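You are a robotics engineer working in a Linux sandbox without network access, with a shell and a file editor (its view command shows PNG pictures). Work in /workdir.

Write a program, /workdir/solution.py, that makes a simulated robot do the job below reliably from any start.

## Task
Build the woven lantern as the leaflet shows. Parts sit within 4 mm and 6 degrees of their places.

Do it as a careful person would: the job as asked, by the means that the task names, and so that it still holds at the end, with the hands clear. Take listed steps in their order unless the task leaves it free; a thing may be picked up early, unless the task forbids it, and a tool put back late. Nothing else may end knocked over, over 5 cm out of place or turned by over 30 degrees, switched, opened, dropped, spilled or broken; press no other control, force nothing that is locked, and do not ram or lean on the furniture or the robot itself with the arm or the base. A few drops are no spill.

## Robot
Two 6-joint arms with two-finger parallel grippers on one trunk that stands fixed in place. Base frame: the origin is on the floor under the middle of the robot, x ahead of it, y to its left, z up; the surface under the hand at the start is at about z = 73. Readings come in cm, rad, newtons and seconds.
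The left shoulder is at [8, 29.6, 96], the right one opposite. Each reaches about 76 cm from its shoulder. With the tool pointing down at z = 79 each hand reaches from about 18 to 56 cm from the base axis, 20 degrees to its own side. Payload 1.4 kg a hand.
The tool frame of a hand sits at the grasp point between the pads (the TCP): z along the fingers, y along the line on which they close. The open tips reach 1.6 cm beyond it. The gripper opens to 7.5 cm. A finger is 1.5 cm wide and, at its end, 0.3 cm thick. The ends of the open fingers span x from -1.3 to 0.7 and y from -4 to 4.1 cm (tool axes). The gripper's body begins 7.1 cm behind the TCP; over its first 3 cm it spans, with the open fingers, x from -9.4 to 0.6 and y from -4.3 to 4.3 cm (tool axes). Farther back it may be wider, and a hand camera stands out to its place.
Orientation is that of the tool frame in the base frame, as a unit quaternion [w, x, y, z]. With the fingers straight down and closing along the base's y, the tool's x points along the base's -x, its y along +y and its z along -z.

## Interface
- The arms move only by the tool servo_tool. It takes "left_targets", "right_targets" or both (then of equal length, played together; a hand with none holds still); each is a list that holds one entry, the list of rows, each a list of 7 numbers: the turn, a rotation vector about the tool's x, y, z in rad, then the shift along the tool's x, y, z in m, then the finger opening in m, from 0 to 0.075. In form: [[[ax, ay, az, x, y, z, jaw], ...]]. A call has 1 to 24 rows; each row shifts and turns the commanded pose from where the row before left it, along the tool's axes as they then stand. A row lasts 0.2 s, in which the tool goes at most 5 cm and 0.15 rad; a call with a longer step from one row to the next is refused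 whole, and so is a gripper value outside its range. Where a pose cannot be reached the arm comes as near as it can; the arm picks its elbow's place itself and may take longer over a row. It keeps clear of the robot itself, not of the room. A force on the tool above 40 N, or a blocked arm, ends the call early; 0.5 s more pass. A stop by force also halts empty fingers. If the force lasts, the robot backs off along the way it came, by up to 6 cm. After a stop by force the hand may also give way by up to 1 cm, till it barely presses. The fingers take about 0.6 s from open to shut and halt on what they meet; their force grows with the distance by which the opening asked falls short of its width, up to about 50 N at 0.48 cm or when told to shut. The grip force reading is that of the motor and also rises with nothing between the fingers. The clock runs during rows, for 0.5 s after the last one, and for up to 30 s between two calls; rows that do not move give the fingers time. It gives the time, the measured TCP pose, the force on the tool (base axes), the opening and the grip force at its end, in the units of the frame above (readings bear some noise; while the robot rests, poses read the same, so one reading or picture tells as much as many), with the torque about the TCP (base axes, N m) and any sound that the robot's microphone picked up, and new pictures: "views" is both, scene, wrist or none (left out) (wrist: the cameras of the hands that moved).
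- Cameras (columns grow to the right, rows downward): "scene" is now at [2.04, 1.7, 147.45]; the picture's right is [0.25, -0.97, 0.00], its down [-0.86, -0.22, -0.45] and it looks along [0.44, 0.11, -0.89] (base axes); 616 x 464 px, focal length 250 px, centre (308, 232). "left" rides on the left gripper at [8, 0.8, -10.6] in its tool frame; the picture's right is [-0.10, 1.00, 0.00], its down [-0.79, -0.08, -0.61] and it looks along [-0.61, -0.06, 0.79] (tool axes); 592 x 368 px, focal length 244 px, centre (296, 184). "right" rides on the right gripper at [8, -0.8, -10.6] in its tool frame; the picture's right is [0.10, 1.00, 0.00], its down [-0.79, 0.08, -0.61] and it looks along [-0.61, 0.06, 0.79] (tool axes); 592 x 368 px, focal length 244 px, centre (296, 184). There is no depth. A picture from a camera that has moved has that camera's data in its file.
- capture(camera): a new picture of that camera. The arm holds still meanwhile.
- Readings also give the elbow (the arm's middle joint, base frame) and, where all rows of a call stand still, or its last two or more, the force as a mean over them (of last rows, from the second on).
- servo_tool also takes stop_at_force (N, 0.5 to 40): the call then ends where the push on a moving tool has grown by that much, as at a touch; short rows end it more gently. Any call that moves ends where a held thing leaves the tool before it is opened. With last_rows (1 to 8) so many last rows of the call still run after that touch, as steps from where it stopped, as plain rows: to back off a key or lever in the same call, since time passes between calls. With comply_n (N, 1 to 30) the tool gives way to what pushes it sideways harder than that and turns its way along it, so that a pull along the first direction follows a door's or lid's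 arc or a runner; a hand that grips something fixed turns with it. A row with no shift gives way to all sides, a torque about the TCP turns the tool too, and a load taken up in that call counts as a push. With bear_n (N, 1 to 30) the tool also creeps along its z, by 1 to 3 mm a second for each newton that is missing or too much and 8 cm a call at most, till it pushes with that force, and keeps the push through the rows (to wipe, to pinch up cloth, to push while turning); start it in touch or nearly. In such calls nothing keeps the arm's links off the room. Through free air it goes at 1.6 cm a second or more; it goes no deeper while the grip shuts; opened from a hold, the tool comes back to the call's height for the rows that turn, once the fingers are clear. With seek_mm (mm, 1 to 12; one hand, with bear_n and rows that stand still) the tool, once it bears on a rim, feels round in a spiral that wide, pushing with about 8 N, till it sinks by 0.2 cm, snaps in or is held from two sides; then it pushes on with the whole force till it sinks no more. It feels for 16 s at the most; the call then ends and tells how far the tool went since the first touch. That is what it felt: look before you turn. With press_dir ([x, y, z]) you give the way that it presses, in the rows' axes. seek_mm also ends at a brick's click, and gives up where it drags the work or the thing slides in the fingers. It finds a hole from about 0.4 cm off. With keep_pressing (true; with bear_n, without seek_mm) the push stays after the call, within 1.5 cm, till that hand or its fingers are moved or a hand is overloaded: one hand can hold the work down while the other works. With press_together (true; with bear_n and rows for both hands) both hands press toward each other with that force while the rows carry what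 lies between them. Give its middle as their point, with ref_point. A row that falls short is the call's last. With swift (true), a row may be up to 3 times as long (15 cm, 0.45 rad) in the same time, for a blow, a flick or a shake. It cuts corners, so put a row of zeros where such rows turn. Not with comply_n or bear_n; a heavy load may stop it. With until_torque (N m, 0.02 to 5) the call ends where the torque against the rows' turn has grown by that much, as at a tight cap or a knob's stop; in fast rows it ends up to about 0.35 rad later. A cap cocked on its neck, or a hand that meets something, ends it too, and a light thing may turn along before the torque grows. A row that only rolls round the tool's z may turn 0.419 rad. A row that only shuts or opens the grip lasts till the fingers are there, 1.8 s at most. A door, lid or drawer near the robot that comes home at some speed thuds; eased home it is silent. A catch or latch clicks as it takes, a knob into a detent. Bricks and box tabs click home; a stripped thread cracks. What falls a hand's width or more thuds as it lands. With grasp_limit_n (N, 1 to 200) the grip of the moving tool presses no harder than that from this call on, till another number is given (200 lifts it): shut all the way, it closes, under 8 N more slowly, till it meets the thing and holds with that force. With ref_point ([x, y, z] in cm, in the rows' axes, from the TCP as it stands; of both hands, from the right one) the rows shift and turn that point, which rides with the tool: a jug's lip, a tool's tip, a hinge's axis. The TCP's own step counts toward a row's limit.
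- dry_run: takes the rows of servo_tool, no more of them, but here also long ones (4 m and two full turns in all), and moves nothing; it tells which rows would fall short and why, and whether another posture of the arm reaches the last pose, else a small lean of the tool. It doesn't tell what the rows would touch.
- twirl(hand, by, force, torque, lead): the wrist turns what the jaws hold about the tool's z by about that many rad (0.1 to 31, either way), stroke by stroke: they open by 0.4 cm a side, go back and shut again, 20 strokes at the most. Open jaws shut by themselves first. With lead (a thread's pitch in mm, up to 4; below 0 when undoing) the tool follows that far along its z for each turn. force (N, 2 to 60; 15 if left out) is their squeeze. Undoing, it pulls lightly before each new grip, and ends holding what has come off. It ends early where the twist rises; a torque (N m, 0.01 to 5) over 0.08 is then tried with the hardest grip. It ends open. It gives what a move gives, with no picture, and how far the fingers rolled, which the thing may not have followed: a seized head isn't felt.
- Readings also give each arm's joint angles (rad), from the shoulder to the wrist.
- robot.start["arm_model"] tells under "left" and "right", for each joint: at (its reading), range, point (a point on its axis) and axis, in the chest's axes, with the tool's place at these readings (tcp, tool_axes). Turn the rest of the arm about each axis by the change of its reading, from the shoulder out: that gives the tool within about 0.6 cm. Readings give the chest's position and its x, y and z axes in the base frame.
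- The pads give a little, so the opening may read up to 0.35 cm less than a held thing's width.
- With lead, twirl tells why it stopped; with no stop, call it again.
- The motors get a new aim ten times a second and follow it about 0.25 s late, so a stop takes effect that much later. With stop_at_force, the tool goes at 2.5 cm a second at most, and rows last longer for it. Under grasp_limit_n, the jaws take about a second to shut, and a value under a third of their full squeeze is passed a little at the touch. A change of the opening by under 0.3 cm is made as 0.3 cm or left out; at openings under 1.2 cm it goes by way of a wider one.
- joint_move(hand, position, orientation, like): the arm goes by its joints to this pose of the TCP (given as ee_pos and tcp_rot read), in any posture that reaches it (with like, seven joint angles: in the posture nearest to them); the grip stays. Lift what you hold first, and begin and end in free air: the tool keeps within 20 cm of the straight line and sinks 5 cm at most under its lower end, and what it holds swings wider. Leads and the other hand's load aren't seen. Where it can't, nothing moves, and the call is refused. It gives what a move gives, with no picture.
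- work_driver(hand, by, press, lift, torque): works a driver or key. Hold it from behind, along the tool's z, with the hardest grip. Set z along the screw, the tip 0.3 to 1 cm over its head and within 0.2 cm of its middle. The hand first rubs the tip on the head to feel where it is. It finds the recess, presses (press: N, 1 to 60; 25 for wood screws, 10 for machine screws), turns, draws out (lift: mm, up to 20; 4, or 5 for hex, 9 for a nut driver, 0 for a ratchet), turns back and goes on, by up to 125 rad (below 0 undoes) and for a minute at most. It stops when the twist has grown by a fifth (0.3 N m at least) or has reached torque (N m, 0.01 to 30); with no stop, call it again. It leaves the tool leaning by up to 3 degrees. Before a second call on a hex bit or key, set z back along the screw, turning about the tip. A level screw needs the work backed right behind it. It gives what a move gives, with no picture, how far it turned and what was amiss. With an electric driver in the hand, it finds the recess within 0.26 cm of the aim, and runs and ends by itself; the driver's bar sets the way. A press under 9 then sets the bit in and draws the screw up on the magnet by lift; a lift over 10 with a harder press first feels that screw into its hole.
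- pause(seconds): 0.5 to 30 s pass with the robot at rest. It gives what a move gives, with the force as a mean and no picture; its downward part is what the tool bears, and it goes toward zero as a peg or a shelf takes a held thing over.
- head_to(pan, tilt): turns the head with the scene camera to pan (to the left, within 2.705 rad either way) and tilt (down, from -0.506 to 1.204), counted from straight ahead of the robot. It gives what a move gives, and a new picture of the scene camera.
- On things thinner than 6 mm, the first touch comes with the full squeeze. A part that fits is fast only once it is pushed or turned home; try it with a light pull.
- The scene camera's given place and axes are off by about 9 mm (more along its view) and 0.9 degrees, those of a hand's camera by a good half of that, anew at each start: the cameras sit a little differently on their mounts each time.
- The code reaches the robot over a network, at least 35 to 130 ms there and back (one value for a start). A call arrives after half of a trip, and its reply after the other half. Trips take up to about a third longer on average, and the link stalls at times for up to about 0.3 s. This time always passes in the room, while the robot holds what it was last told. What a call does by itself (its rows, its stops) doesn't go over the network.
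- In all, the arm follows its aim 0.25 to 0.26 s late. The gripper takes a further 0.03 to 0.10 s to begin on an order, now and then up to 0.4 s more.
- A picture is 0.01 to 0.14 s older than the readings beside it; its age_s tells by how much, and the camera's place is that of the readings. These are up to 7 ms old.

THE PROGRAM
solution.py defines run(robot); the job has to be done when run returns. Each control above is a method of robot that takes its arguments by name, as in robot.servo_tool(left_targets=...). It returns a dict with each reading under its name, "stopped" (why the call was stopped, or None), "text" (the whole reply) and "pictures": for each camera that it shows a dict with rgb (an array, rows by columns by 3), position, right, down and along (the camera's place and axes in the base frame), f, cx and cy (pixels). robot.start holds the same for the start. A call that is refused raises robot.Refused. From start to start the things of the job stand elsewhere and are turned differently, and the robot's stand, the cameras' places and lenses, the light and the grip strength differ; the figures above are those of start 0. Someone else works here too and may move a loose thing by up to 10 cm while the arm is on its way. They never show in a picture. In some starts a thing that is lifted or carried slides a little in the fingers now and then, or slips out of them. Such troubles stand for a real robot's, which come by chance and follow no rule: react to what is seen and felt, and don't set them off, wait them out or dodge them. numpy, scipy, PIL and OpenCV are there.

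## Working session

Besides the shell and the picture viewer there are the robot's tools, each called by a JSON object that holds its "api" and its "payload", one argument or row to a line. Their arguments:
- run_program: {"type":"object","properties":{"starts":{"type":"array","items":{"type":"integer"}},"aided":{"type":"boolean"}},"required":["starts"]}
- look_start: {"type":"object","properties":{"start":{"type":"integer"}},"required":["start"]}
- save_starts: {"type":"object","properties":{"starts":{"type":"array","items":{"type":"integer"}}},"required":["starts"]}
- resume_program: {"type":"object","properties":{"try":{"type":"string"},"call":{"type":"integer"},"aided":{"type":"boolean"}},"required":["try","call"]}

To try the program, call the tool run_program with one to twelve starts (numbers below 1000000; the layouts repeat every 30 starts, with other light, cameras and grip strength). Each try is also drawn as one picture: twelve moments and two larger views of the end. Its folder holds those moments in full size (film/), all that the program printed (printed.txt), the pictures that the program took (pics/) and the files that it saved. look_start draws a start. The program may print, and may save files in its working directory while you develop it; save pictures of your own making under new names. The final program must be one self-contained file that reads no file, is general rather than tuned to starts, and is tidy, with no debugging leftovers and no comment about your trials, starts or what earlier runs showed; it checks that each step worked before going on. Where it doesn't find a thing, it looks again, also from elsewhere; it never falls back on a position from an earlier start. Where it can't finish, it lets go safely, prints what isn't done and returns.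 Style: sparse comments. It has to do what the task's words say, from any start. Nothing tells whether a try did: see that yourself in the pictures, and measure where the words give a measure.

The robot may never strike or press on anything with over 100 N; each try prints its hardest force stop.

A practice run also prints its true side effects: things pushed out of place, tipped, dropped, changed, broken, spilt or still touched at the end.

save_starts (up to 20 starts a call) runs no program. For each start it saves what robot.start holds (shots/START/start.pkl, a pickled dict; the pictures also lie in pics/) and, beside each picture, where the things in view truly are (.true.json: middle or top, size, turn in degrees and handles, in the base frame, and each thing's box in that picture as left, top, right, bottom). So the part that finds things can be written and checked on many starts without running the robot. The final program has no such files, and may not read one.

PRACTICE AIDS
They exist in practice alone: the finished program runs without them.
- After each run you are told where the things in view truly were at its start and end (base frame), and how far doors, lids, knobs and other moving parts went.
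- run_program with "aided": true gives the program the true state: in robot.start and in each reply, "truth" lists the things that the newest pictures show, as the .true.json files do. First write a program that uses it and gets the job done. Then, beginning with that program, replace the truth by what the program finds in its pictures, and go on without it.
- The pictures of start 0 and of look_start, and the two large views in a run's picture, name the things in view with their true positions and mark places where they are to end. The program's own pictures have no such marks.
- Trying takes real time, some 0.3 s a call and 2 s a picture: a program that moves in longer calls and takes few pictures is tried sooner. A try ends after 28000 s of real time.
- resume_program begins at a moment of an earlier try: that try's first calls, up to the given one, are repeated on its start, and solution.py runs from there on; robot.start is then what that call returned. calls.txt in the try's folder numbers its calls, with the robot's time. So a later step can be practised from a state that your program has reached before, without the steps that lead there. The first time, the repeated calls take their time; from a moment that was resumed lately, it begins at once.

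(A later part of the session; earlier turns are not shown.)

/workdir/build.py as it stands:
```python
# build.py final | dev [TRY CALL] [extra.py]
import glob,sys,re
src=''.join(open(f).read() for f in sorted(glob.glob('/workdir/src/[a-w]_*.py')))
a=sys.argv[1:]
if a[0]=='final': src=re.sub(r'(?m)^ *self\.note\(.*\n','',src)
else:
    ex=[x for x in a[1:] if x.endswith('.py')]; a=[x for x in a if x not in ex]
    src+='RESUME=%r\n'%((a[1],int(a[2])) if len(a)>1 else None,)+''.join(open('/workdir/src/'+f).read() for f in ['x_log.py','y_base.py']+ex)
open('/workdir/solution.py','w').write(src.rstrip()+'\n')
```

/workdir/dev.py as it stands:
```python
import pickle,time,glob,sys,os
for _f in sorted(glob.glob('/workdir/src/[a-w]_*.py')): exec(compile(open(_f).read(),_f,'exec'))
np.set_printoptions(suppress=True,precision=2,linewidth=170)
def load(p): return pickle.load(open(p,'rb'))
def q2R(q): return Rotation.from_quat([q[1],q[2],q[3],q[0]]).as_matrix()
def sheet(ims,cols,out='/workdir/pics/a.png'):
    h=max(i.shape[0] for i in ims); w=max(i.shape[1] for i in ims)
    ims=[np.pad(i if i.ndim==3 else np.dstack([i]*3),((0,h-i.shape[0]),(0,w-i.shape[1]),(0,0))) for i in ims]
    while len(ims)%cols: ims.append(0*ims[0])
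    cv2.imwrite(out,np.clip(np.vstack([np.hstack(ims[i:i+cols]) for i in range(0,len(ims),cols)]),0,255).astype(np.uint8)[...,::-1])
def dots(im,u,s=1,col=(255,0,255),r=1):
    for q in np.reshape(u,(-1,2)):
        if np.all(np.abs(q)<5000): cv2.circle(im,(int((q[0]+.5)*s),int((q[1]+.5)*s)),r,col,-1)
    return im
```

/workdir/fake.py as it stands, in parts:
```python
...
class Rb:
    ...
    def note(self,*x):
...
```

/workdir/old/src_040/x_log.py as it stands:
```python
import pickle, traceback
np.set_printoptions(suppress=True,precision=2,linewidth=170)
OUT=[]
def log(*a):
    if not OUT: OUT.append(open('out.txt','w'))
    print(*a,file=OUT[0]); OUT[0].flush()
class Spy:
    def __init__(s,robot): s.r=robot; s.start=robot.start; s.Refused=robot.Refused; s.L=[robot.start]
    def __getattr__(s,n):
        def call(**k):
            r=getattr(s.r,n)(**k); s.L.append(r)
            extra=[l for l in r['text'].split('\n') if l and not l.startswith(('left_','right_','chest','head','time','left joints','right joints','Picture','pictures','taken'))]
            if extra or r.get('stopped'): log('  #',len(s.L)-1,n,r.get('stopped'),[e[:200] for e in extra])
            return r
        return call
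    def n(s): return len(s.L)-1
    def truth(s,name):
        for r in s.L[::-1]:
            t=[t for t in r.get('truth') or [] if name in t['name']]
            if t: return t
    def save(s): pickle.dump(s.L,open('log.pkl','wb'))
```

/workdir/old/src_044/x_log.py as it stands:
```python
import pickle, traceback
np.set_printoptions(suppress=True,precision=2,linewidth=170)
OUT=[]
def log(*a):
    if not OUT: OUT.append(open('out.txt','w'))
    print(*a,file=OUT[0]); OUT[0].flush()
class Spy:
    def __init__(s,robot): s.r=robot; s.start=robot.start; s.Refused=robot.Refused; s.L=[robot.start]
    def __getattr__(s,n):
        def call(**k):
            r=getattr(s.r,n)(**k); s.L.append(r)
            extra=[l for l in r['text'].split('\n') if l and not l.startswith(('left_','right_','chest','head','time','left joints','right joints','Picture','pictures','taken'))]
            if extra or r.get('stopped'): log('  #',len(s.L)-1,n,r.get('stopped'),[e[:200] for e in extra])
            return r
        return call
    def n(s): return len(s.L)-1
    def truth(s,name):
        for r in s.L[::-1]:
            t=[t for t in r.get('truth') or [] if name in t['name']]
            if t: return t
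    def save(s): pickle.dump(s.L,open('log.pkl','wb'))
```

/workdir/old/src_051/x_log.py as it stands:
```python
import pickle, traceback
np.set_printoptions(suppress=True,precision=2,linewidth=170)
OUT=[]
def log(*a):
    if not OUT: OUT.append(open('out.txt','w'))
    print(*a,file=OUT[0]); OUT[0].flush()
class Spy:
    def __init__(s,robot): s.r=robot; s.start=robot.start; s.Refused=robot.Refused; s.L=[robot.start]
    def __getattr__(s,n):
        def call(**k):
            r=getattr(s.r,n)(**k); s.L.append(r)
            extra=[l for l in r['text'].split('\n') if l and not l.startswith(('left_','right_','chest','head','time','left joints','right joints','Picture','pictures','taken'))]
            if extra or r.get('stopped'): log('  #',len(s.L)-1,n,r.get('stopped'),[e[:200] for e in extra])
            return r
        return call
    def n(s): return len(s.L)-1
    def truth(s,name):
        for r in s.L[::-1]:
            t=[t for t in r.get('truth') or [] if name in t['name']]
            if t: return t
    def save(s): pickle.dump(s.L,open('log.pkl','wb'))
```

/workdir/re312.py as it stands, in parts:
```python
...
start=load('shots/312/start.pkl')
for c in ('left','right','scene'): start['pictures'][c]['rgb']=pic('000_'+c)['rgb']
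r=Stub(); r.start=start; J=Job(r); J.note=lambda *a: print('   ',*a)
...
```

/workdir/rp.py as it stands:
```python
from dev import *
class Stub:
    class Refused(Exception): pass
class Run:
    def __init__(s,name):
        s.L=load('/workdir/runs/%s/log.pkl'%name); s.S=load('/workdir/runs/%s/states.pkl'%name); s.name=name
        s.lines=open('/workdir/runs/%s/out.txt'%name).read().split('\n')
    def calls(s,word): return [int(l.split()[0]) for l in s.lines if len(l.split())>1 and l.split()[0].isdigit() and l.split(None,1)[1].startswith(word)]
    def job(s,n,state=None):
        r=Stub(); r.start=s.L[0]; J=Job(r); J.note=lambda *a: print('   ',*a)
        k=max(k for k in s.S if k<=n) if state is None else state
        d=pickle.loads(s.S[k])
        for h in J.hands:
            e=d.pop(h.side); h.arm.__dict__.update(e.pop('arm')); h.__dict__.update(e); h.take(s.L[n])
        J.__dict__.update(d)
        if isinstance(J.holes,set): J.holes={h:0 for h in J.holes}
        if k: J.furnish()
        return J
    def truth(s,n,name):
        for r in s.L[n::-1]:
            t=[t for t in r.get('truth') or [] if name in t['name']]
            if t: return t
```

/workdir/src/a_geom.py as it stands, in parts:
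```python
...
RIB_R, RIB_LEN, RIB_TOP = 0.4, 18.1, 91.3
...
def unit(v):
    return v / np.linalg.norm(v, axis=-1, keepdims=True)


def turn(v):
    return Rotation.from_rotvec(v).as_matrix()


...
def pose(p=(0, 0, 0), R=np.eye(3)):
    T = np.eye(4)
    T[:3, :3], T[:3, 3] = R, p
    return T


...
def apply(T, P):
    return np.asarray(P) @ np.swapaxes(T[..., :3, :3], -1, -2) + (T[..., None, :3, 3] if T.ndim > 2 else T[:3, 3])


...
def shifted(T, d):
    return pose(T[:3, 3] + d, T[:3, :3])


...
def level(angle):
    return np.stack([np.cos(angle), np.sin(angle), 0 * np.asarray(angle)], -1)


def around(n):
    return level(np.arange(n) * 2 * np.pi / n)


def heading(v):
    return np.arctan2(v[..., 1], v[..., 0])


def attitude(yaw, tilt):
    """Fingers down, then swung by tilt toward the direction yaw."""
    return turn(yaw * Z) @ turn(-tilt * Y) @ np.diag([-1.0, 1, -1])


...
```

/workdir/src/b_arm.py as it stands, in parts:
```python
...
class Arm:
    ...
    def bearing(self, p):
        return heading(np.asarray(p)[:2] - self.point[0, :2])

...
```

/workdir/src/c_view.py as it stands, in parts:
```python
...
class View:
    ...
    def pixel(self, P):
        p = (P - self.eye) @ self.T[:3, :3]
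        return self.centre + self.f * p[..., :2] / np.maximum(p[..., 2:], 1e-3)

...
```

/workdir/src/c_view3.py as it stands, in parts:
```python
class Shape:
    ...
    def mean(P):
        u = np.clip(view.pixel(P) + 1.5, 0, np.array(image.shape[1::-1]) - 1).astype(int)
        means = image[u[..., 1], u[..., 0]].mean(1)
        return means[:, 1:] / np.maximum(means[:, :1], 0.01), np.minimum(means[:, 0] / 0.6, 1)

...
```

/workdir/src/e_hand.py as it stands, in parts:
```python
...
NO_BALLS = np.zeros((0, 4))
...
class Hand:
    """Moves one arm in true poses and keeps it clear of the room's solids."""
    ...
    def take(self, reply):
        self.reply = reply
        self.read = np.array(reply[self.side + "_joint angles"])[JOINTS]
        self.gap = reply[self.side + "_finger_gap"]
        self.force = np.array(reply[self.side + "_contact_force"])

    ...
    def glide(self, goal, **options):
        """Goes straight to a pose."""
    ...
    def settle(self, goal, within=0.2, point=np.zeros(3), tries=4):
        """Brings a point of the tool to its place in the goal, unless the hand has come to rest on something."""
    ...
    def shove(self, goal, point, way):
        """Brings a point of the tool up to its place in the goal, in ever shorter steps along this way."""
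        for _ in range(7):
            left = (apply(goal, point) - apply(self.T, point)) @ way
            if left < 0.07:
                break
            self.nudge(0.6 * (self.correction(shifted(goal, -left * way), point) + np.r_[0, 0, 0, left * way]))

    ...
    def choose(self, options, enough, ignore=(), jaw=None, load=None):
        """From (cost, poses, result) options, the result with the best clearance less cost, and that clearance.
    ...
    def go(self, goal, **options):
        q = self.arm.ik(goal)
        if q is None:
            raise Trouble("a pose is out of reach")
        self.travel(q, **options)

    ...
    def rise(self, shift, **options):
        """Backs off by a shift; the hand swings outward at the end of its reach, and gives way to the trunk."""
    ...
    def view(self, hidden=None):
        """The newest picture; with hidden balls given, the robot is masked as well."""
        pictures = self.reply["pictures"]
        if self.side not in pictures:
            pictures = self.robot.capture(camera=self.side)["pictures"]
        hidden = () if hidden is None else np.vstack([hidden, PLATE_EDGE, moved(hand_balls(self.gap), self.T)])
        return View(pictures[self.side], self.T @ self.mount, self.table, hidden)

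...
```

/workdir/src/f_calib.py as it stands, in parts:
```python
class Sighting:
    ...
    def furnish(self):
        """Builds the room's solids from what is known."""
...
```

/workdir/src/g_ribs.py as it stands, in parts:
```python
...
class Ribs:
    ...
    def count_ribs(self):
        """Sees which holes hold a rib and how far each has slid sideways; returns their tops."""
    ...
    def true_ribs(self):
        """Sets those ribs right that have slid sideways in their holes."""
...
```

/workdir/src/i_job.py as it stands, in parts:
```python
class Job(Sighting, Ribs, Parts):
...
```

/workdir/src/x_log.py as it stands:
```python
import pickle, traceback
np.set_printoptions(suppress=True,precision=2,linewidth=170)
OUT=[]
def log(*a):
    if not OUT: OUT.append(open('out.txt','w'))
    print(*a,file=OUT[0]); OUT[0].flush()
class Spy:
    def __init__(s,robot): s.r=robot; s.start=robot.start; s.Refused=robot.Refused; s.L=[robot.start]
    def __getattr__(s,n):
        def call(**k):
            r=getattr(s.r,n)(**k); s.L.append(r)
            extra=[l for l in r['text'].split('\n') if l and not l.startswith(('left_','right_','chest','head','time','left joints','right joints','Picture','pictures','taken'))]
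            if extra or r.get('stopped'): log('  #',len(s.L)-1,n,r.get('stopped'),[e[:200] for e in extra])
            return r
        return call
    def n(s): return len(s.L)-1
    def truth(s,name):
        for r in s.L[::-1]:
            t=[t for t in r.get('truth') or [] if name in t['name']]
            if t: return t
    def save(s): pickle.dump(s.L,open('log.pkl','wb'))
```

View /workdir/pics/a.png

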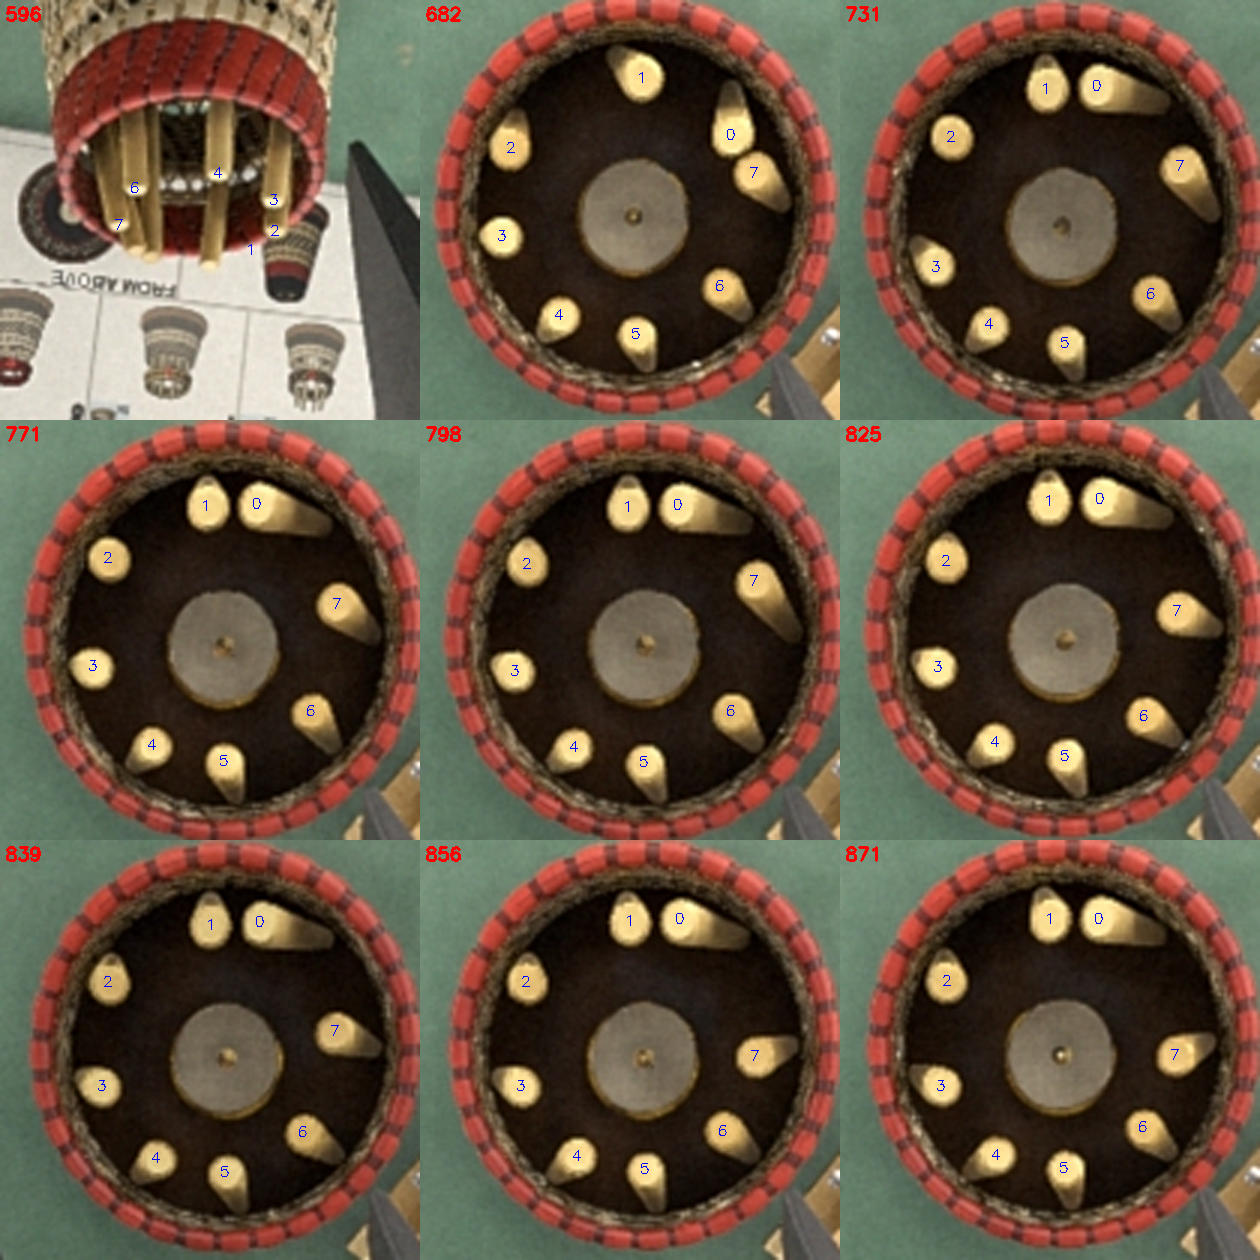

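```bash
cd /workdir; cat > src/z_312.py <<'EOF'
def snap(self,tag,pad):
    h=self.left; r=self.robot.capture(camera='left'); 
    t=[(x['name'],np.round(x.get('middle') or x.get('top'),2).tolist()) for x in r.get('truth') or [] if 'rib' in x['name']]
    self.note('SNAP',tag,apply(h.T,pad)-self.foot[:3,3],h.force,t)
def straighten(self, hole, side, tops, more):
    hand, beside, options = self.left, (hole + side) % 8, []
    place = tops[hole] - self.holes[hole] * np.cross(Z, self.foot[:3, :3] @ around(8)[hole])
    across = unit(tops[beside] - tops[hole])
    out = side * np.cross(across, Z)
    between = (tops[hole] + tops[beside]) / 2 - 0.12 * across
    end = place + (RIB_R - more) * across - 0.45 * out
    way = between - 1.9 * out + 2.5 * Z, between - 1.9 * out, between - 0.45 * out, end
    for facing, tilt, lean, y in itertools.product((out, -out), (0.35, 0.15, 0.55, 0), (0, 0.2, -0.2), (3.75, -4)):
        R = turn(lean * out) @ attitude(heading(facing), tilt)
        pad = np.array([-0.2, y * np.sign(R[:, 1] @ across), 0.85])
        poses = [pose(point - R @ pad, R) for point in way]
        cost = 0.5 * abs(tilt - 0.35) + abs(lean) + 0.05 * (y < 0) - 0.1 * facing @ level(hand.arm.bearing(end))
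        options.append((cost, poses, (poses, pad,(facing@out,tilt,lean,y))))
    choice, room = hand.choose(options, 0.5, [("rib", other) for other in self.holes], 7.5, NO_BALLS)
    (above, inside, slipped_in, pushed), pad,desc = choice
    self.note("straighten", hole, side, round(more, 2), round(room, 2),desc,np.array(way)-self.foot[:3,3],tops[hole]-self.foot[:3,3],tops[beside]-self.foot[:3,3])
    hand.go(above, margin=1.5, jaw=7.5)
    hand.glide(inside, step=1)
    hand.settle(inside, 0.1, pad); snap(self,'inside',pad)
    hand.glide(slipped_in, step=0.4); snap(self,'slipped',pad)
    hand.shove(pushed, pad, -across); snap(self,'pushed',pad)
    hand.glide(shifted(pushed, 0.45 * across), step=0.5); snap(self,'back',pad)
    hand.rise(2.5 * Z); snap(self,'up',pad)
    return True
def build(self):
    tops=self.count_ribs()
    straighten(self,0,1,tops,0)
    self.count_ribs()
Job.build=build
Job.withdraw=lambda s:None
EOF
python3 build.py dev fake312 0 z_312.py
```

```text
(no output)
```

{"api": "resume_program", "payload": {
  "try": "051_start312",
  "call": 675,
  "aided": true
}}

```text
start 312: the program ran to its end; ended at 1264 s after 1 calls; force stops 0; side effects: none; picture: runs/053_start312/film.png
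truly, at the start (base frame, cm): drilled lantern foot middle [46.7, 11.3, 74.5], turned -137.0 degrees; battery candle middle [65.9, -12.2, 76.3], turned -57.0 degrees; cane rib middle [45.5, -1.7, 82.5], turned 90.0 degrees; cane rib middle [45.5, -5.9, 82.5], turned 90.0 degrees; cane rib middle [45.5, -10.1, 82.5], turned 90.0 degrees; cane rib middle [45.5, -14.3, 82.5], turned 90.0 degrees; cane rib middle [50.5, -1.7, 82.5], turned 90.0 degrees; cane rib middle [50.5, -5.9, 82.5], turned 90.0 degrees; cane rib middle [50.5, -10.1, 82.5], turned 90.0 degrees; cane rib middle [50.5, -14.3, 82.5], turned 90.0 degrees; black lantern band middle [32.2, 58.3, 74.5], turned -41.0 degrees; wide openwork band middle [53.8, 33.6, 74.5], turned 3.0 degrees; striped lantern band middle [31.6, -28.1, 74.5], turned -141.0 degrees; narrow openwork band middle [60.4, 55.9, 74.5], turned 59.0 degrees; red lantern band middle [35.3, 35.9, 74.5], turned -11.0 degrees; black lantern crown middle [29.3, -7.7, 74.3], turned -68.0 degrees
truly, at the end (base frame, cm): drilled lantern foot middle [46.7, 11.3, 74.5], turned -137.0 degrees; battery candle middle [46.8, 11.3, 78.5], turned -14.0 degrees; cane rib middle [51.3, 11.6, 82.5], turned 98.0 degrees; cane rib middle [50.2, 8.2, 82.5], turned 138.0 degrees; cane rib middle [46.9, 15.9, 82.5], turned -66.0 degrees; cane rib middle [46.6, 6.8, 82.5], turned -127.0 degrees; cane rib middle [50.1, 14.4, 82.5], turned 100.0 degrees; cane rib middle [42.2, 11.3, 82.5], turned -125.0 degrees; cane rib middle [43.4, 14.4, 82.5], turned -152.0 degrees; cane rib middle [43.4, 8.2, 82.5], turned -148.0 degrees; black lantern band middle [46.8, 11.2, 76.6], turned -111.0 degrees; wide openwork band middle [46.8, 11.3, 79.6], turned -26.0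 degrees; striped lantern band middle [46.9, 11.3, 82.5], turned -113.0 degrees; narrow openwork band middle [46.8, 11.2, 85.4], turned 6.0 degrees; red lantern band middle [46.7, 11.1, 88.3], turned -54.0 degrees; black lantern crown middle [29.3, -7.7, 74.3], turned -68.0 degrees
Not finished: the left arm was held up. Ribs missing: 0; parts missing: crown.
```

```bash
cd /workdir; cat runs/053_start312/out.txt; sed -i 's/^def build(self):/def build(self):\n    for h in self.hands: h.aim=h.read/' src/z_312.py; python3 build.py dev fake312 0 z_312.py
```

```text
  # 1 servo_tool None ['left hand out of reach, approached as far as the arm can: row 4 (row 4: joint 6 at its end (1 is at the shoulder); short by 0.8 cm and 0.122 rad)']
```

{"api": "resume_program", "payload": {
  "try": "051_start312",
  "call": 675,
  "aided": true
}}

```text
start 312: the program ran to its end; ended at 1277 s after 9 calls; force stops 0; side effects: none; picture: runs/054_start312/film.png
truly, at the start (base frame, cm): drilled lantern foot middle [46.7, 11.3, 74.5], turned -137.0 degrees; battery candle middle [65.9, -12.2, 76.3], turned -57.0 degrees; cane rib middle [45.5, -1.7, 82.5], turned 90.0 degrees; cane rib middle [45.5, -5.9, 82.5], turned 90.0 degrees; cane rib middle [45.5, -10.1, 82.5], turned 90.0 degrees; cane rib middle [45.5, -14.3, 82.5], turned 90.0 degrees; cane rib middle [50.5, -1.7, 82.5], turned 90.0 degrees; cane rib middle [50.5, -5.9, 82.5], turned 90.0 degrees; cane rib middle [50.5, -10.1, 82.5], turned 90.0 degrees; cane rib middle [50.5, -14.3, 82.5], turned 90.0 degrees; black lantern band middle [32.2, 58.3, 74.5], turned -41.0 degrees; wide openwork band middle [53.8, 33.6, 74.5], turned 3.0 degrees; striped lantern band middle [31.6, -28.1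, 74.5], turned -141.0 degrees; narrow openwork band middle [60.4, 55.9, 74.5], turned 59.0 degrees; red lantern band middle [35.3, 35.9, 74.5], turned -11.0 degrees; black lantern crown middle [29.3, -7.7, 74.3], turned -68.0 degrees
truly, at the end (base frame, cm): drilled lantern foot middle [46.7, 11.3, 74.5], turned -137.0 degrees; battery candle middle [46.8, 11.3, 78.5], turned -14.0 degrees; cane rib middle [51.3, 11.6, 82.5], turned 98.0 degrees; cane rib middle [50.2, 8.2, 82.5], turned 138.0 degrees; cane rib middle [46.9, 15.9, 82.5], turned -66.0 degrees; cane rib middle [46.6, 6.8, 82.5], turned -127.0 degrees; cane rib middle [50.1, 14.4, 82.5], turned 100.0 degrees; cane rib middle [42.2, 11.3, 82.5], turned -125.0 degrees; cane rib middle [43.4, 14.4, 82.5], turned -152.0 degrees; cane rib middle [43.4, 8.2, 82.5], turned -148.0 degrees; black lantern band middle [46.8, 11.2, 76.6], turned -111.0 degrees; wide openwork band middle [46.8, 11.3, 79.6], turned -26.0 degrees; striped lantern band middle [46.9, 11.3, 82.5], turned -113.0 degrees; narrow openwork band middle [46.8, 11.2, 85.4], turned 6.0 degrees; red lantern band middle [46.7, 11.1, 88.3], turned -54.0 degrees; black lantern crown middle [29.3, -7.7, 74.3], turned -68.0 degrees
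EXC
```

```bash
cd /workdir; cat runs/054_start312/out.txt
```

```text
1 count [0, 1, 2, 3, 4, 5, 6, 7] [ 0.91 -0.13  0.    0.63  0.3  -0.01  0.17  0.79]
1 straighten 0 1 0 1.84 (np.float64(1.0000000000000002), 0.35, 0, -4) [[ 0.87  0.08 18.8 ]
 [ 0.87  0.08 16.3 ]
 [ 2.    0.99 16.3 ]
 [ 1.97  0.08 16.3 ]] [ 2.6   0.96 16.3 ] [ 1.96  1.76 16.3 ]
Traceback (most recent call last):
  File "solution.py", line 2085, in run
    try: final_run(robot)
         ~~~~~~~~~^^^^^^^
  File "solution.py", line 2030, in run
    job.build()
    ~~~~~~~~~^^
  File "solution.py", line 2120, in build
    straighten(self,0,1,tops,0)
    ~~~~~~~~~~^^^^^^^^^^^^^^^^^
  File "solution.py", line 2111, in straighten
    hand.settle(inside, 0.1, pad); snap(self,'inside',pad)
                                   ~~~~^^^^^^^^^^^^^^^^^^^
  File "solution.py", line 2090, in snap
    t=[(x['name'],np.round(x.get('middle') or x.get('top'),2).tolist()) for x in r.get('truth') or [] if 'rib' in x['name']]
                  ~~~~~~~~^^^^^^^^^^^^^^^^^^^^^^^^^^^^^^^^^^^
TypeError: unsupported operand type(s) for *: 'NoneType' and 'float'
```

```bash
cd /workdir; python3 - <<'EOF'
from dev import *
L=load('runs/054_start312/log.pkl')
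print([t for t in L[-1]['truth'] if 'rib' in t['name']][:1])
s=open('src/z_312.py').read()
s=s.replace("t=[(x['name'],np.round(x.get('middle') or x.get('top'),2).tolist()) for x in r.get('truth') or [] if 'rib' in x['name']]","t=''")
open('src/z_312.py','w').write(s)
EOF
python3 build.py dev fake312 0 z_312.py
```

```text
[{'name': 'cane rib', 'centre': [51.3, 11.6, 82.5], 'size': [0.8, 0.8, 18.1], 'yaw': 98.0, 'tilt': 13, 'foot_top_z': [73.5, 91.4]}]
```

{"api": "resume_program", "payload": {
  "try": "051_start312",
  "call": 675,
  "aided": true
}}

```text
start 312: the program ran to its end; ended at 1290 s after 19 calls; force stops 0; side effects: none; picture: runs/055_start312/film.png
truly, at the start (base frame, cm): drilled lantern foot middle [46.7, 11.3, 74.5], turned -137.0 degrees; battery candle middle [65.9, -12.2, 76.3], turned -57.0 degrees; cane rib middle [45.5, -1.7, 82.5], turned 90.0 degrees; cane rib middle [45.5, -5.9, 82.5], turned 90.0 degrees; cane rib middle [45.5, -10.1, 82.5], turned 90.0 degrees; cane rib middle [45.5, -14.3, 82.5], turned 90.0 degrees; cane rib middle [50.5, -1.7, 82.5], turned 90.0 degrees; cane rib middle [50.5, -5.9, 82.5], turned 90.0 degrees; cane rib middle [50.5, -10.1, 82.5], turned 90.0 degrees; cane rib middle [50.5, -14.3, 82.5], turned 90.0 degrees; black lantern band middle [32.2, 58.3, 74.5], turned -41.0 degrees; wide openwork band middle [53.8, 33.6, 74.5], turned 3.0 degrees; striped lantern band middle [31.6, -28.1, 74.5], turned -141.0 degrees; narrow openwork band middle [60.4, 55.9, 74.5], turned 59.0 degrees; red lantern band middle [35.3, 35.9, 74.5], turned -11.0 degrees; black lantern crown middle [29.3, -7.7, 74.3], turned -68.0 degrees
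truly, at the end (base frame, cm): drilled lantern foot middle [46.7, 11.3, 74.5], turned -137.0 degrees; battery candle middle [46.8, 11.3, 78.5], turned -14.0 degrees; cane rib middle [51.3, 11.1, 82.5], turned 99.0 degrees; cane rib middle [50.2, 8.2, 82.5], turned 138.0 degrees; cane rib middle [46.9, 15.9, 82.5], turned -66.0 degrees; cane rib middle [46.6, 6.8, 82.5], turned -126.0 degrees; cane rib middle [50.1, 14.4, 82.5], turned 100.0 degrees; cane rib middle [42.2, 11.3, 82.5], turned -125.0 degrees; cane rib middle [43.4, 14.4, 82.5], turned -152.0 degrees; cane rib middle [43.4, 8.2, 82.5], turned -148.0 degrees; black lantern band middle [46.8, 11.2, 76.6], turned -111.0 degrees; wide openwork band middle [46.8, 11.3, 79.6], turned -26.0 degrees; striped lantern band middle [46.9, 11.3, 82.5], turned -113.0 degrees; narrow openwork band middle [46.8, 11.2, 85.4], turned 6.0 degrees; red lantern band middle [46.7, 11.1, 88.3], turned -54.0 degrees; black lantern crown middle [29.3, -7.7, 74.3], turned -68.0 degrees
Not finished: all parts are on, but 2 ribs stand askew.
```

```bash
cd /workdir; cat runs/055_start312/out.txt; python3 - <<'EOF'
from dev import *
L=load('runs/055_start312/log.pkl')
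ims=[]
for i,r in enumerate(L):
    if r.get('pictures',{}).get('left') is not None and i>0:
        im=r['pictures']['left']['rgb'].copy(); cv2.putText(im,str(i),(5,20),0,0.6,(255,0,0),2); ims.append(im)
        print(i,[(t['centre'],t['tilt']) for t in r['truth'] if 'rib' in t['name'] and t['centre'][0]>49])
sheet(ims,3)
EOF
```

```text
1 count [0, 1, 2, 3, 4, 5, 6, 7] [ 0.93 -0.11  0.    0.62  0.28 -0.    0.17  0.81]
1 straighten 0 1 0 1.87 (np.float64(1.0000000000000002), 0.35, 0, -4) [[ 0.83  0.08 18.8 ]
 [ 0.83  0.08 16.3 ]
 [ 1.96  0.99 16.3 ]
 [ 1.93  0.06 16.3 ]] [ 2.56  0.96 16.3 ] [ 1.92  1.76 16.3 ]
6 SNAP inside [ 0.84  0.03 16.22] [-0.8  1.2 -1.1] 
8 SNAP slipped [ 2.18  1.11 16.44] [-2.3  1.9 -0.6] 
13 SNAP pushed [ 2.01  0.08 16.3 ] [-2.   1.5 -0.2] 
15 SNAP back [ 1.81  0.41 16.44] [ 1.5 -1.  -0.1] 
17 SNAP up [ 1.8   0.36 18.87] [ 0.   0.8 -0.3] 
19 count [0, 1, 2, 3, 4, 5, 6, 7] [-0.05 -0.16  0.03  0.62  0.3   0.02  0.14  0.77]
1 [([51.3, 11.6, 82.5], 13), ([50.2, 8.2, 82.5], 12), ([50.1, 14.4, 82.5], 13)]
6 [([51.3, 11.6, 82.5], 13), ([50.2, 8.2, 82.5], 12), ([50.1, 14.4, 82.5], 13)]
8 [([51.3, 11.5, 82.5], 13), ([50.2, 8.2, 82.5], 12), ([50.1, 14.4, 82.5], 13)]
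13 [([51.3, 11.1, 82.5], 13), ([50.2, 8.2, 82.5], 12), ([50.1, 14.4, 82.5], 13)]
15 [([51.3, 11.1, 82.5], 13), ([50.2, 8.2, 82.5], 12), ([50.1, 14.4, 82.5], 13)]
17 [([51.3, 11.1, 82.5], 13), ([50.2, 8.2, 82.5], 12), ([50.1, 14.4, 82.5], 13)]
19 [([51.3, 11.1, 82.5], 13), ([50.2, 8.2, 82.5], 12), ([50.1, 14.4, 82.5], 13)]
```

View /workdir/pics/a.png

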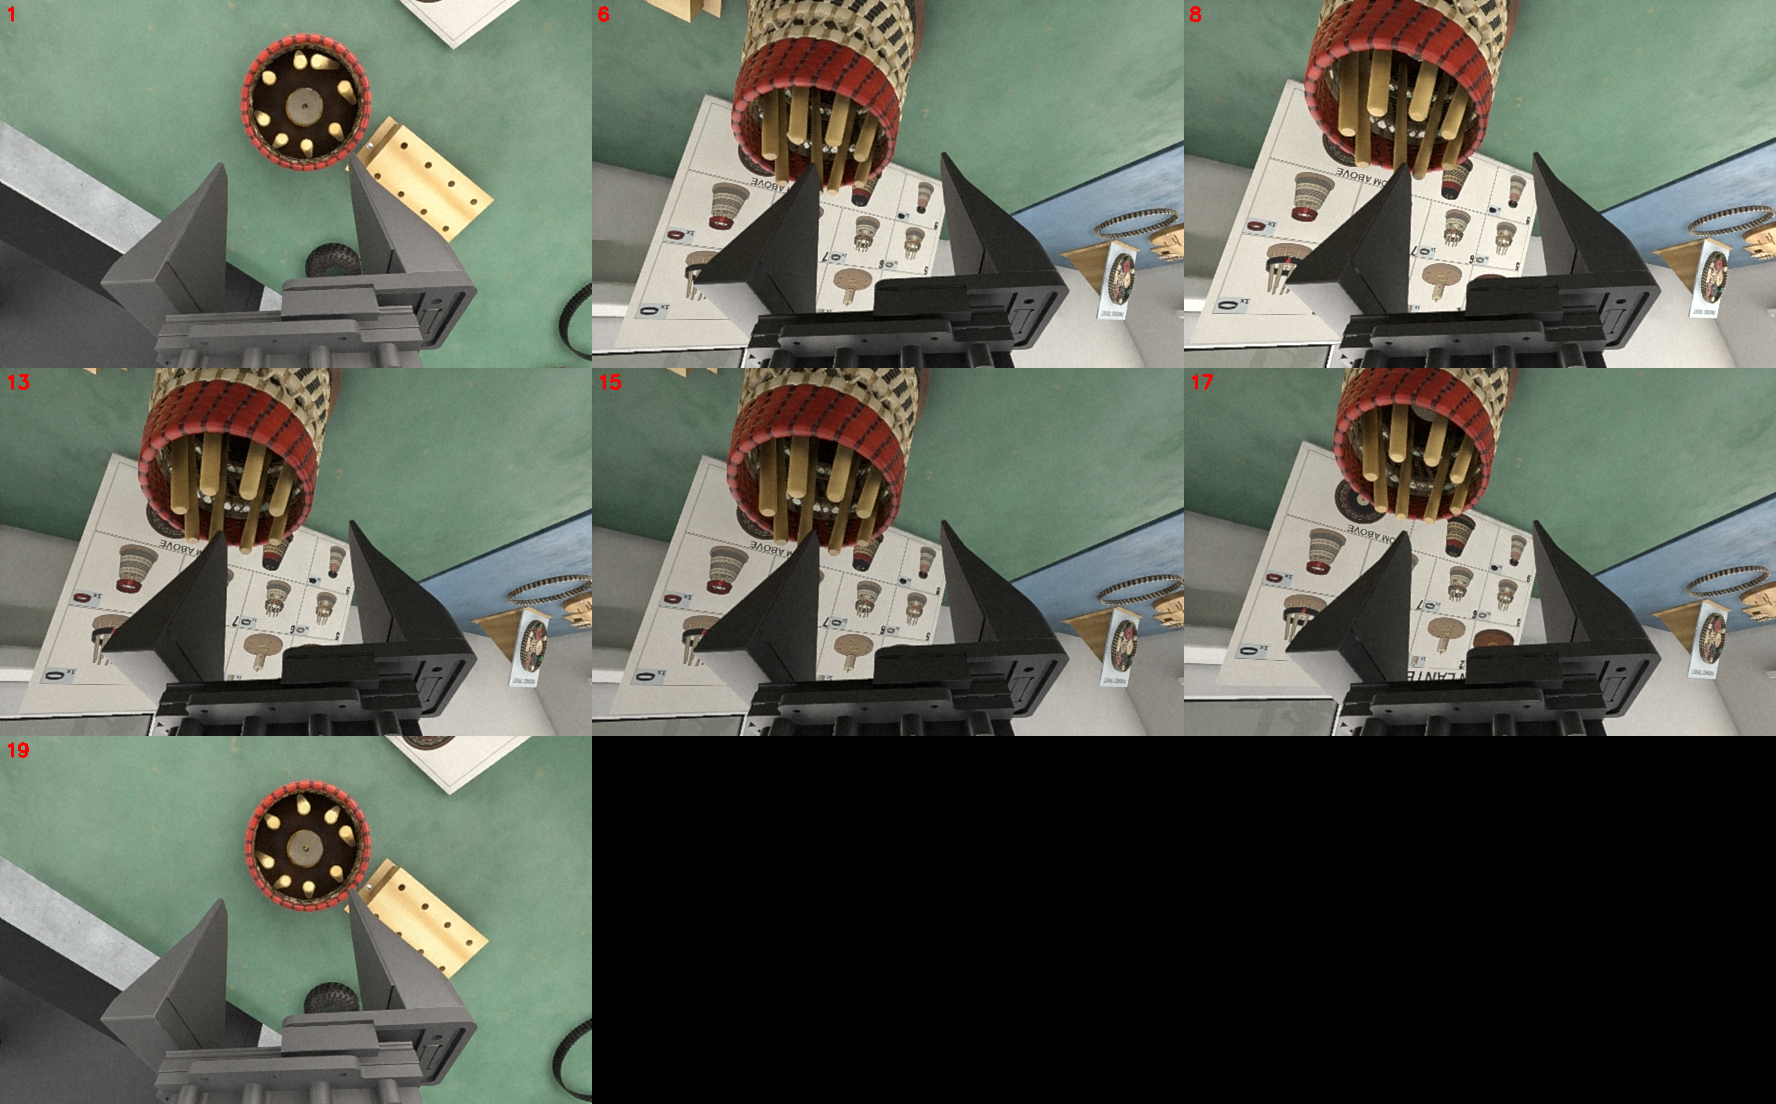

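```bash
cd /workdir; cat > src/z_312b.py <<'EOF'
_shove=Hand.shove
def shove(h,goal,pad,way):
    h.note('  slipped',apply(h.T,pad)-FOOT[0],h.force)
    _shove(h,goal,pad,way)
    h.note('  pushed',apply(h.T,pad)-FOOT[0],apply(goal,pad)-FOOT[0],h.force,pad,goal[:3,2])
Hand.shove=shove
FOOT=[0]
def build(self):
    for h in self.hands: h.aim=h.read
    FOOT[0]=self.foot[:3,3]
    self.true_ribs()
Job.build=build
Job.withdraw=lambda s:None
EOF
python3 build.py dev fake312 0 z_312b.py
```

```text
(no output)
```

{"api": "resume_program", "payload": {
  "try": "051_start312",
  "call": 675,
  "aided": true
}}

```text
start 312: the program ran to its end; ended at 1351 s after 60 calls; force stops 0; side effects: none; picture: runs/056_start312/film.png
truly, at the start (base frame, cm): drilled lantern foot middle [46.7, 11.3, 74.5], turned -137.0 degrees; battery candle middle [65.9, -12.2, 76.3], turned -57.0 degrees; cane rib middle [45.5, -1.7, 82.5], turned 90.0 degrees; cane rib middle [45.5, -5.9, 82.5], turned 90.0 degrees; cane rib middle [45.5, -10.1, 82.5], turned 90.0 degrees; cane rib middle [45.5, -14.3, 82.5], turned 90.0 degrees; cane rib middle [50.5, -1.7, 82.5], turned 90.0 degrees; cane rib middle [50.5, -5.9, 82.5], turned 90.0 degrees; cane rib middle [50.5, -10.1, 82.5], turned 90.0 degrees; cane rib middle [50.5, -14.3, 82.5], turned 90.0 degrees; black lantern band middle [32.2, 58.3, 74.5], turned -41.0 degrees; wide openwork band middle [53.8, 33.6, 74.5], turned 3.0 degrees; striped lantern band middle [31.6, -28.1, 74.5], turned -141.0 degrees; narrow openwork band middle [60.4, 55.9, 74.5], turned 59.0 degrees; red lantern band middle [35.3, 35.9, 74.5], turned -11.0 degrees; black lantern crown middle [29.3, -7.7, 74.3], turned -68.0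 degrees
truly, at the end (base frame, cm): drilled lantern foot middle [46.7, 11.3, 74.5], turned -137.0 degrees; battery candle middle [46.8, 11.3, 78.5], turned -14.0 degrees; cane rib middle [51.3, 11.1, 82.5], turned 99.0 degrees; cane rib middle [49.7, 7.8, 82.5], turned 139.0 degrees; cane rib middle [46.8, 15.9, 82.5], turned -65.0 degrees; cane rib middle [46.6, 6.8, 82.5], turned -126.0 degrees; cane rib middle [50.1, 14.4, 82.5], turned 100.0 degrees; cane rib middle [42.2, 11.4, 82.5], turned -125.0 degrees; cane rib middle [43.6, 14.6, 82.5], turned -150.0 degrees; cane rib middle [43.4, 8.2, 82.5], turned -148.0 degrees; black lantern band middle [46.8, 11.2, 76.6], turned -111.0 degrees; wide openwork band middle [46.8, 11.3, 79.6], turned -26.0 degrees; striped lantern band middle [46.9, 11.3, 82.5], turned -113.0 degrees; narrow openwork band middle [46.8, 11.2, 85.4], turned 6.0 degrees; red lantern band middle [46.7, 11.1, 88.3], turned -54.0 degrees; black lantern crown middle [29.3, -7.7, 74.3], turned -68.0 degrees
The lantern is built.
```

```bash
cd /workdir; cat runs/056_start312/out.txt
```

```text
1 count [0, 1, 2, 3, 4, 5, 6, 7] [ 0.89 -0.13  0.02  0.63  0.29 -0.01  0.16  0.79]
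1 straighten 0 1 0.0 1.85
9   slipped [ 2.13  0.93 16.61] [-0.8  0.9 -0.5]
14   pushed [ 2.11  0.08 16.18] [ 1.97  0.08 16.3 ] [-1.   1.4 -0.7] [-0.2  -4.    0.85] [ 0.27  0.21 -0.94]
16 straighten 3 1 0.0 1.82
20   slipped [-1.84  0.93 16.4 ] [ 1.3  0.3 -0.2]
24   pushed [-1.44  1.55 16.26] [-1.41  1.56 16.3 ] [ 1.1 -0.5  0.4] [-0.2  -3.75  0.85] [ 0.34 -0.06 -0.94]
26 straighten 4 1 0.0 1.94
30   slipped [-1.85 -0.55 16.27] [ 1.1 -1.   0.3]
33   pushed [-2.   -0.03 16.3 ] [-1.98  0.02 16.3 ] [ 1.6 -1.3 -1. ] [-0.2  -3.75  0.85] [ 0.31  0.14 -0.94]
35 straighten 7 1 0.0 1.9
41   slipped [ 2.21 -0.65 16.48] [-1.9  1.3 -0.7]
43   pushed [ 1.41 -1.36 16.23] [ 1.45 -1.42 16.3 ] [ 1.9 -1.9  0. ] [-0.2   3.75  0.85] [ 0.34 -0.03 -0.94]
47 count [0, 1, 2, 3, 4, 5, 6, 7] [-0.06 -0.16  0.09  0.11  0.15 -0.01  0.16  0.78]
47 straighten 7 1 0.3 1.95
53   slipped [ 1.94 -0.98 16.43] [-2.   1.7  0.7]
56   pushed [ 1.57 -1.91 16.58] [ 1.31 -1.91 16.3 ] [-2.1  1.1  0.1] [-0.2   3.75  0.85] [ 0.34 -0.03 -0.94]
60 count [0, 1, 2, 3, 4, 5, 6, 7] [-0.06 -0.16  0.17  0.15  0.15 -0.04  0.17 -0.35]
```

```bash
cd /workdir; cat > ov312.py <<'EOF'
from rp import *
R=Run('055_start312'); R.S={0:load('runs/fake312/states.pkl')[0]}
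J=R.job(1,0); J.furnish(); h=J.left; J.apex_view=lambda: h.view()
tops=J.count_ribs(); P=np.array(list(tops.values()))
ims=[]
for n in (6,8,13,17):
    h.take(R.L[n]); v=h.view(); u=v.pixel(P); c=u.mean(0).astype(int)
    im=R.L[n]['pictures']['left']['rgb']; im=cv2.resize(im[c[1]-70:c[1]+70,c[0]-100:c[0]+100],None,fx=4,fy=4,interpolation=cv2.INTER_CUBIC)
    dots(im,u-c+[100,70],4,r=3)
    tip=apply(h.T,[(x,y,1.6) for x in (-0.7,0.66) for y in (-3.75,-4)]); dots(im,v.pixel(tip)-c+[100,70],4,(0,255,255),2)
    ims.append(im)
sheet(ims,2)
EOF
python3 ov312.py; grep -n "def find_rib_tops" -A32 src/c_view*.py; grep -n "SHAPES = " -A14 src/*.py | head -40
```

```text
    count [0, 1, 2, 3, 4, 5, 6, 7] [ 0.93 -0.11  0.    0.62  0.28 -0.    0.17  0.81]
src/c_view4.py:53:def find_rib_tops(view, foot, holes, expected):
src/c_view4.py-54-    """In a picture from right above: the tops of the ribs that stand in these holes of the foot."""
src/c_view4.py-55-    image = np.log(view.rgb[..., 1] + 30)
src/c_view4.py-56-    spots = spots_in(-4, 4, -4, 4, 0.04) * [1, 1, 0]
src/c_view4.py-57-    spots = spots[np.abs(np.linalg.norm(spots, axis=1) - 2.8) < 1]
src/c_view4.py-58-    middle, outs = np.r_[foot[:2, 3], RIB_TOP], around(8)[holes] @ foot[:3, :3].T
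src/c_view4.py-59-    image = np.maximum(image, np.nanpercentile(view.look(image, middle + spots), 30)) + 0.3 * cane_on_wood(view)
src/c_view4.py-60-    inside, outside = (np.sort(view.look(image, middle + spots[:, None] + r * around(24))) for r in (0.3, 0.5))
src/c_view4.py-61-    score, tops = np.nan_to_num(inside[:, :12].mean(1) - outside[:, :16].mean(1)), np.zeros((0, 3))
src/c_view4.py-62-    least = max(0.28, 0.3 * score.max())
src/c_view4.py-63-    while score.max() > least and len(tops) < len(holes):
src/c_view4.py-64-        top = spots[score.argmax()]
src/c_view4.py-65-        if np.max(outs @ unit(top)) > np.cos(0.5):
src/c_view4.py-66-            tops = np.vstack([tops, top])
src/c_view4.py-67-        score[np.linalg.norm(spots - top, axis=1) < 0.7] = 0
src/c_view4.py-68-    match = outs @ unit(tops).T + 0.1 * np.isin(holes, list(expected))[:, None]
src/c_view4.py-69-    pairs = zip(*linear_sum_assignment(match, maximize=True))
src/c_view4.py-70-    return {int(holes[i]): middle + tops[k] for i, k in pairs if outs[i] @ unit(tops[k]) > np.cos(0.55)}
src/c_view4.py-71-
src/c_view4.py-72-
src/c_view3.py:51:SHAPES = {
src/c_view3.py-52-    "foot": Shape([(0.1, 0.2), (7.8, 0.2), (7.8, 1.8), (0.1, 1.8)], 0.2, (0.3, -0.1, -0.15)),
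src/c_view3.py-53-    "candle": Shape([(0.1, 0.15), (1.75, 0.15), (1.75, 4.85), (0.1, 4.85)], 0.15, (0.55, 0.35, 0.42), np.eye(3)),
src/c_view3.py-54-    "black band": band(0, (-1, -1.08, -1.04), (0, 1, 0)),
src/c_view3.py-55-    "wide openwork band": band(1, (0.38, 0.14, 0.08)),
src/c_view3.py-56-    "striped band": band(2, (0.02, -0.22, -0.29)),
src/c_view3.py-57-    "narrow openwork band": band(3, (0.35, 0.1, 0.04)),
src/c_view3.py-58-    "red band": band(4, (0.06, -0.68, -0.67)),
src/c_view3.py-59-    "crown": Shape([(4.38, 0.27), (4.1, 1.8), (3.4, 2.35), (0.1, 2.43)], 0.27, (-0.8, -0.95, -0.88), (0, 1, 0)),
src/c_view3.py-60-}
src/c_view3.py-61-STACK = list(SHAPES)[2:]
src/c_view3.py-62-
src/c_view3.py-63-
src/c_view3.py-64-def spots_in(x0, x1, y0, y1, step):
src/c_view3.py-65-    return np.mgrid[x0:x1:step, y0:y1:step, TABLE:TABLE + 1].reshape(3, -1).TTraceback (most recent call last):
  File "/workdir/ov312.py", line 7, in <module>
    h.take(R.L[n]); v=h.view(); u=v.pixel(P); c=u.mean(0).astype(int)
    ~~~~~~^^^^^^^^
  File "/workdir/src/e_hand.py", line 38, in take
    self.read = np.array(reply[self.side + "_joint angles"])[JOINTS]
                         ~~~~~^^^^^^^^^^^^^^^^^^^^^^^^^^^^^
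KeyError: 'left_joint angles'
```

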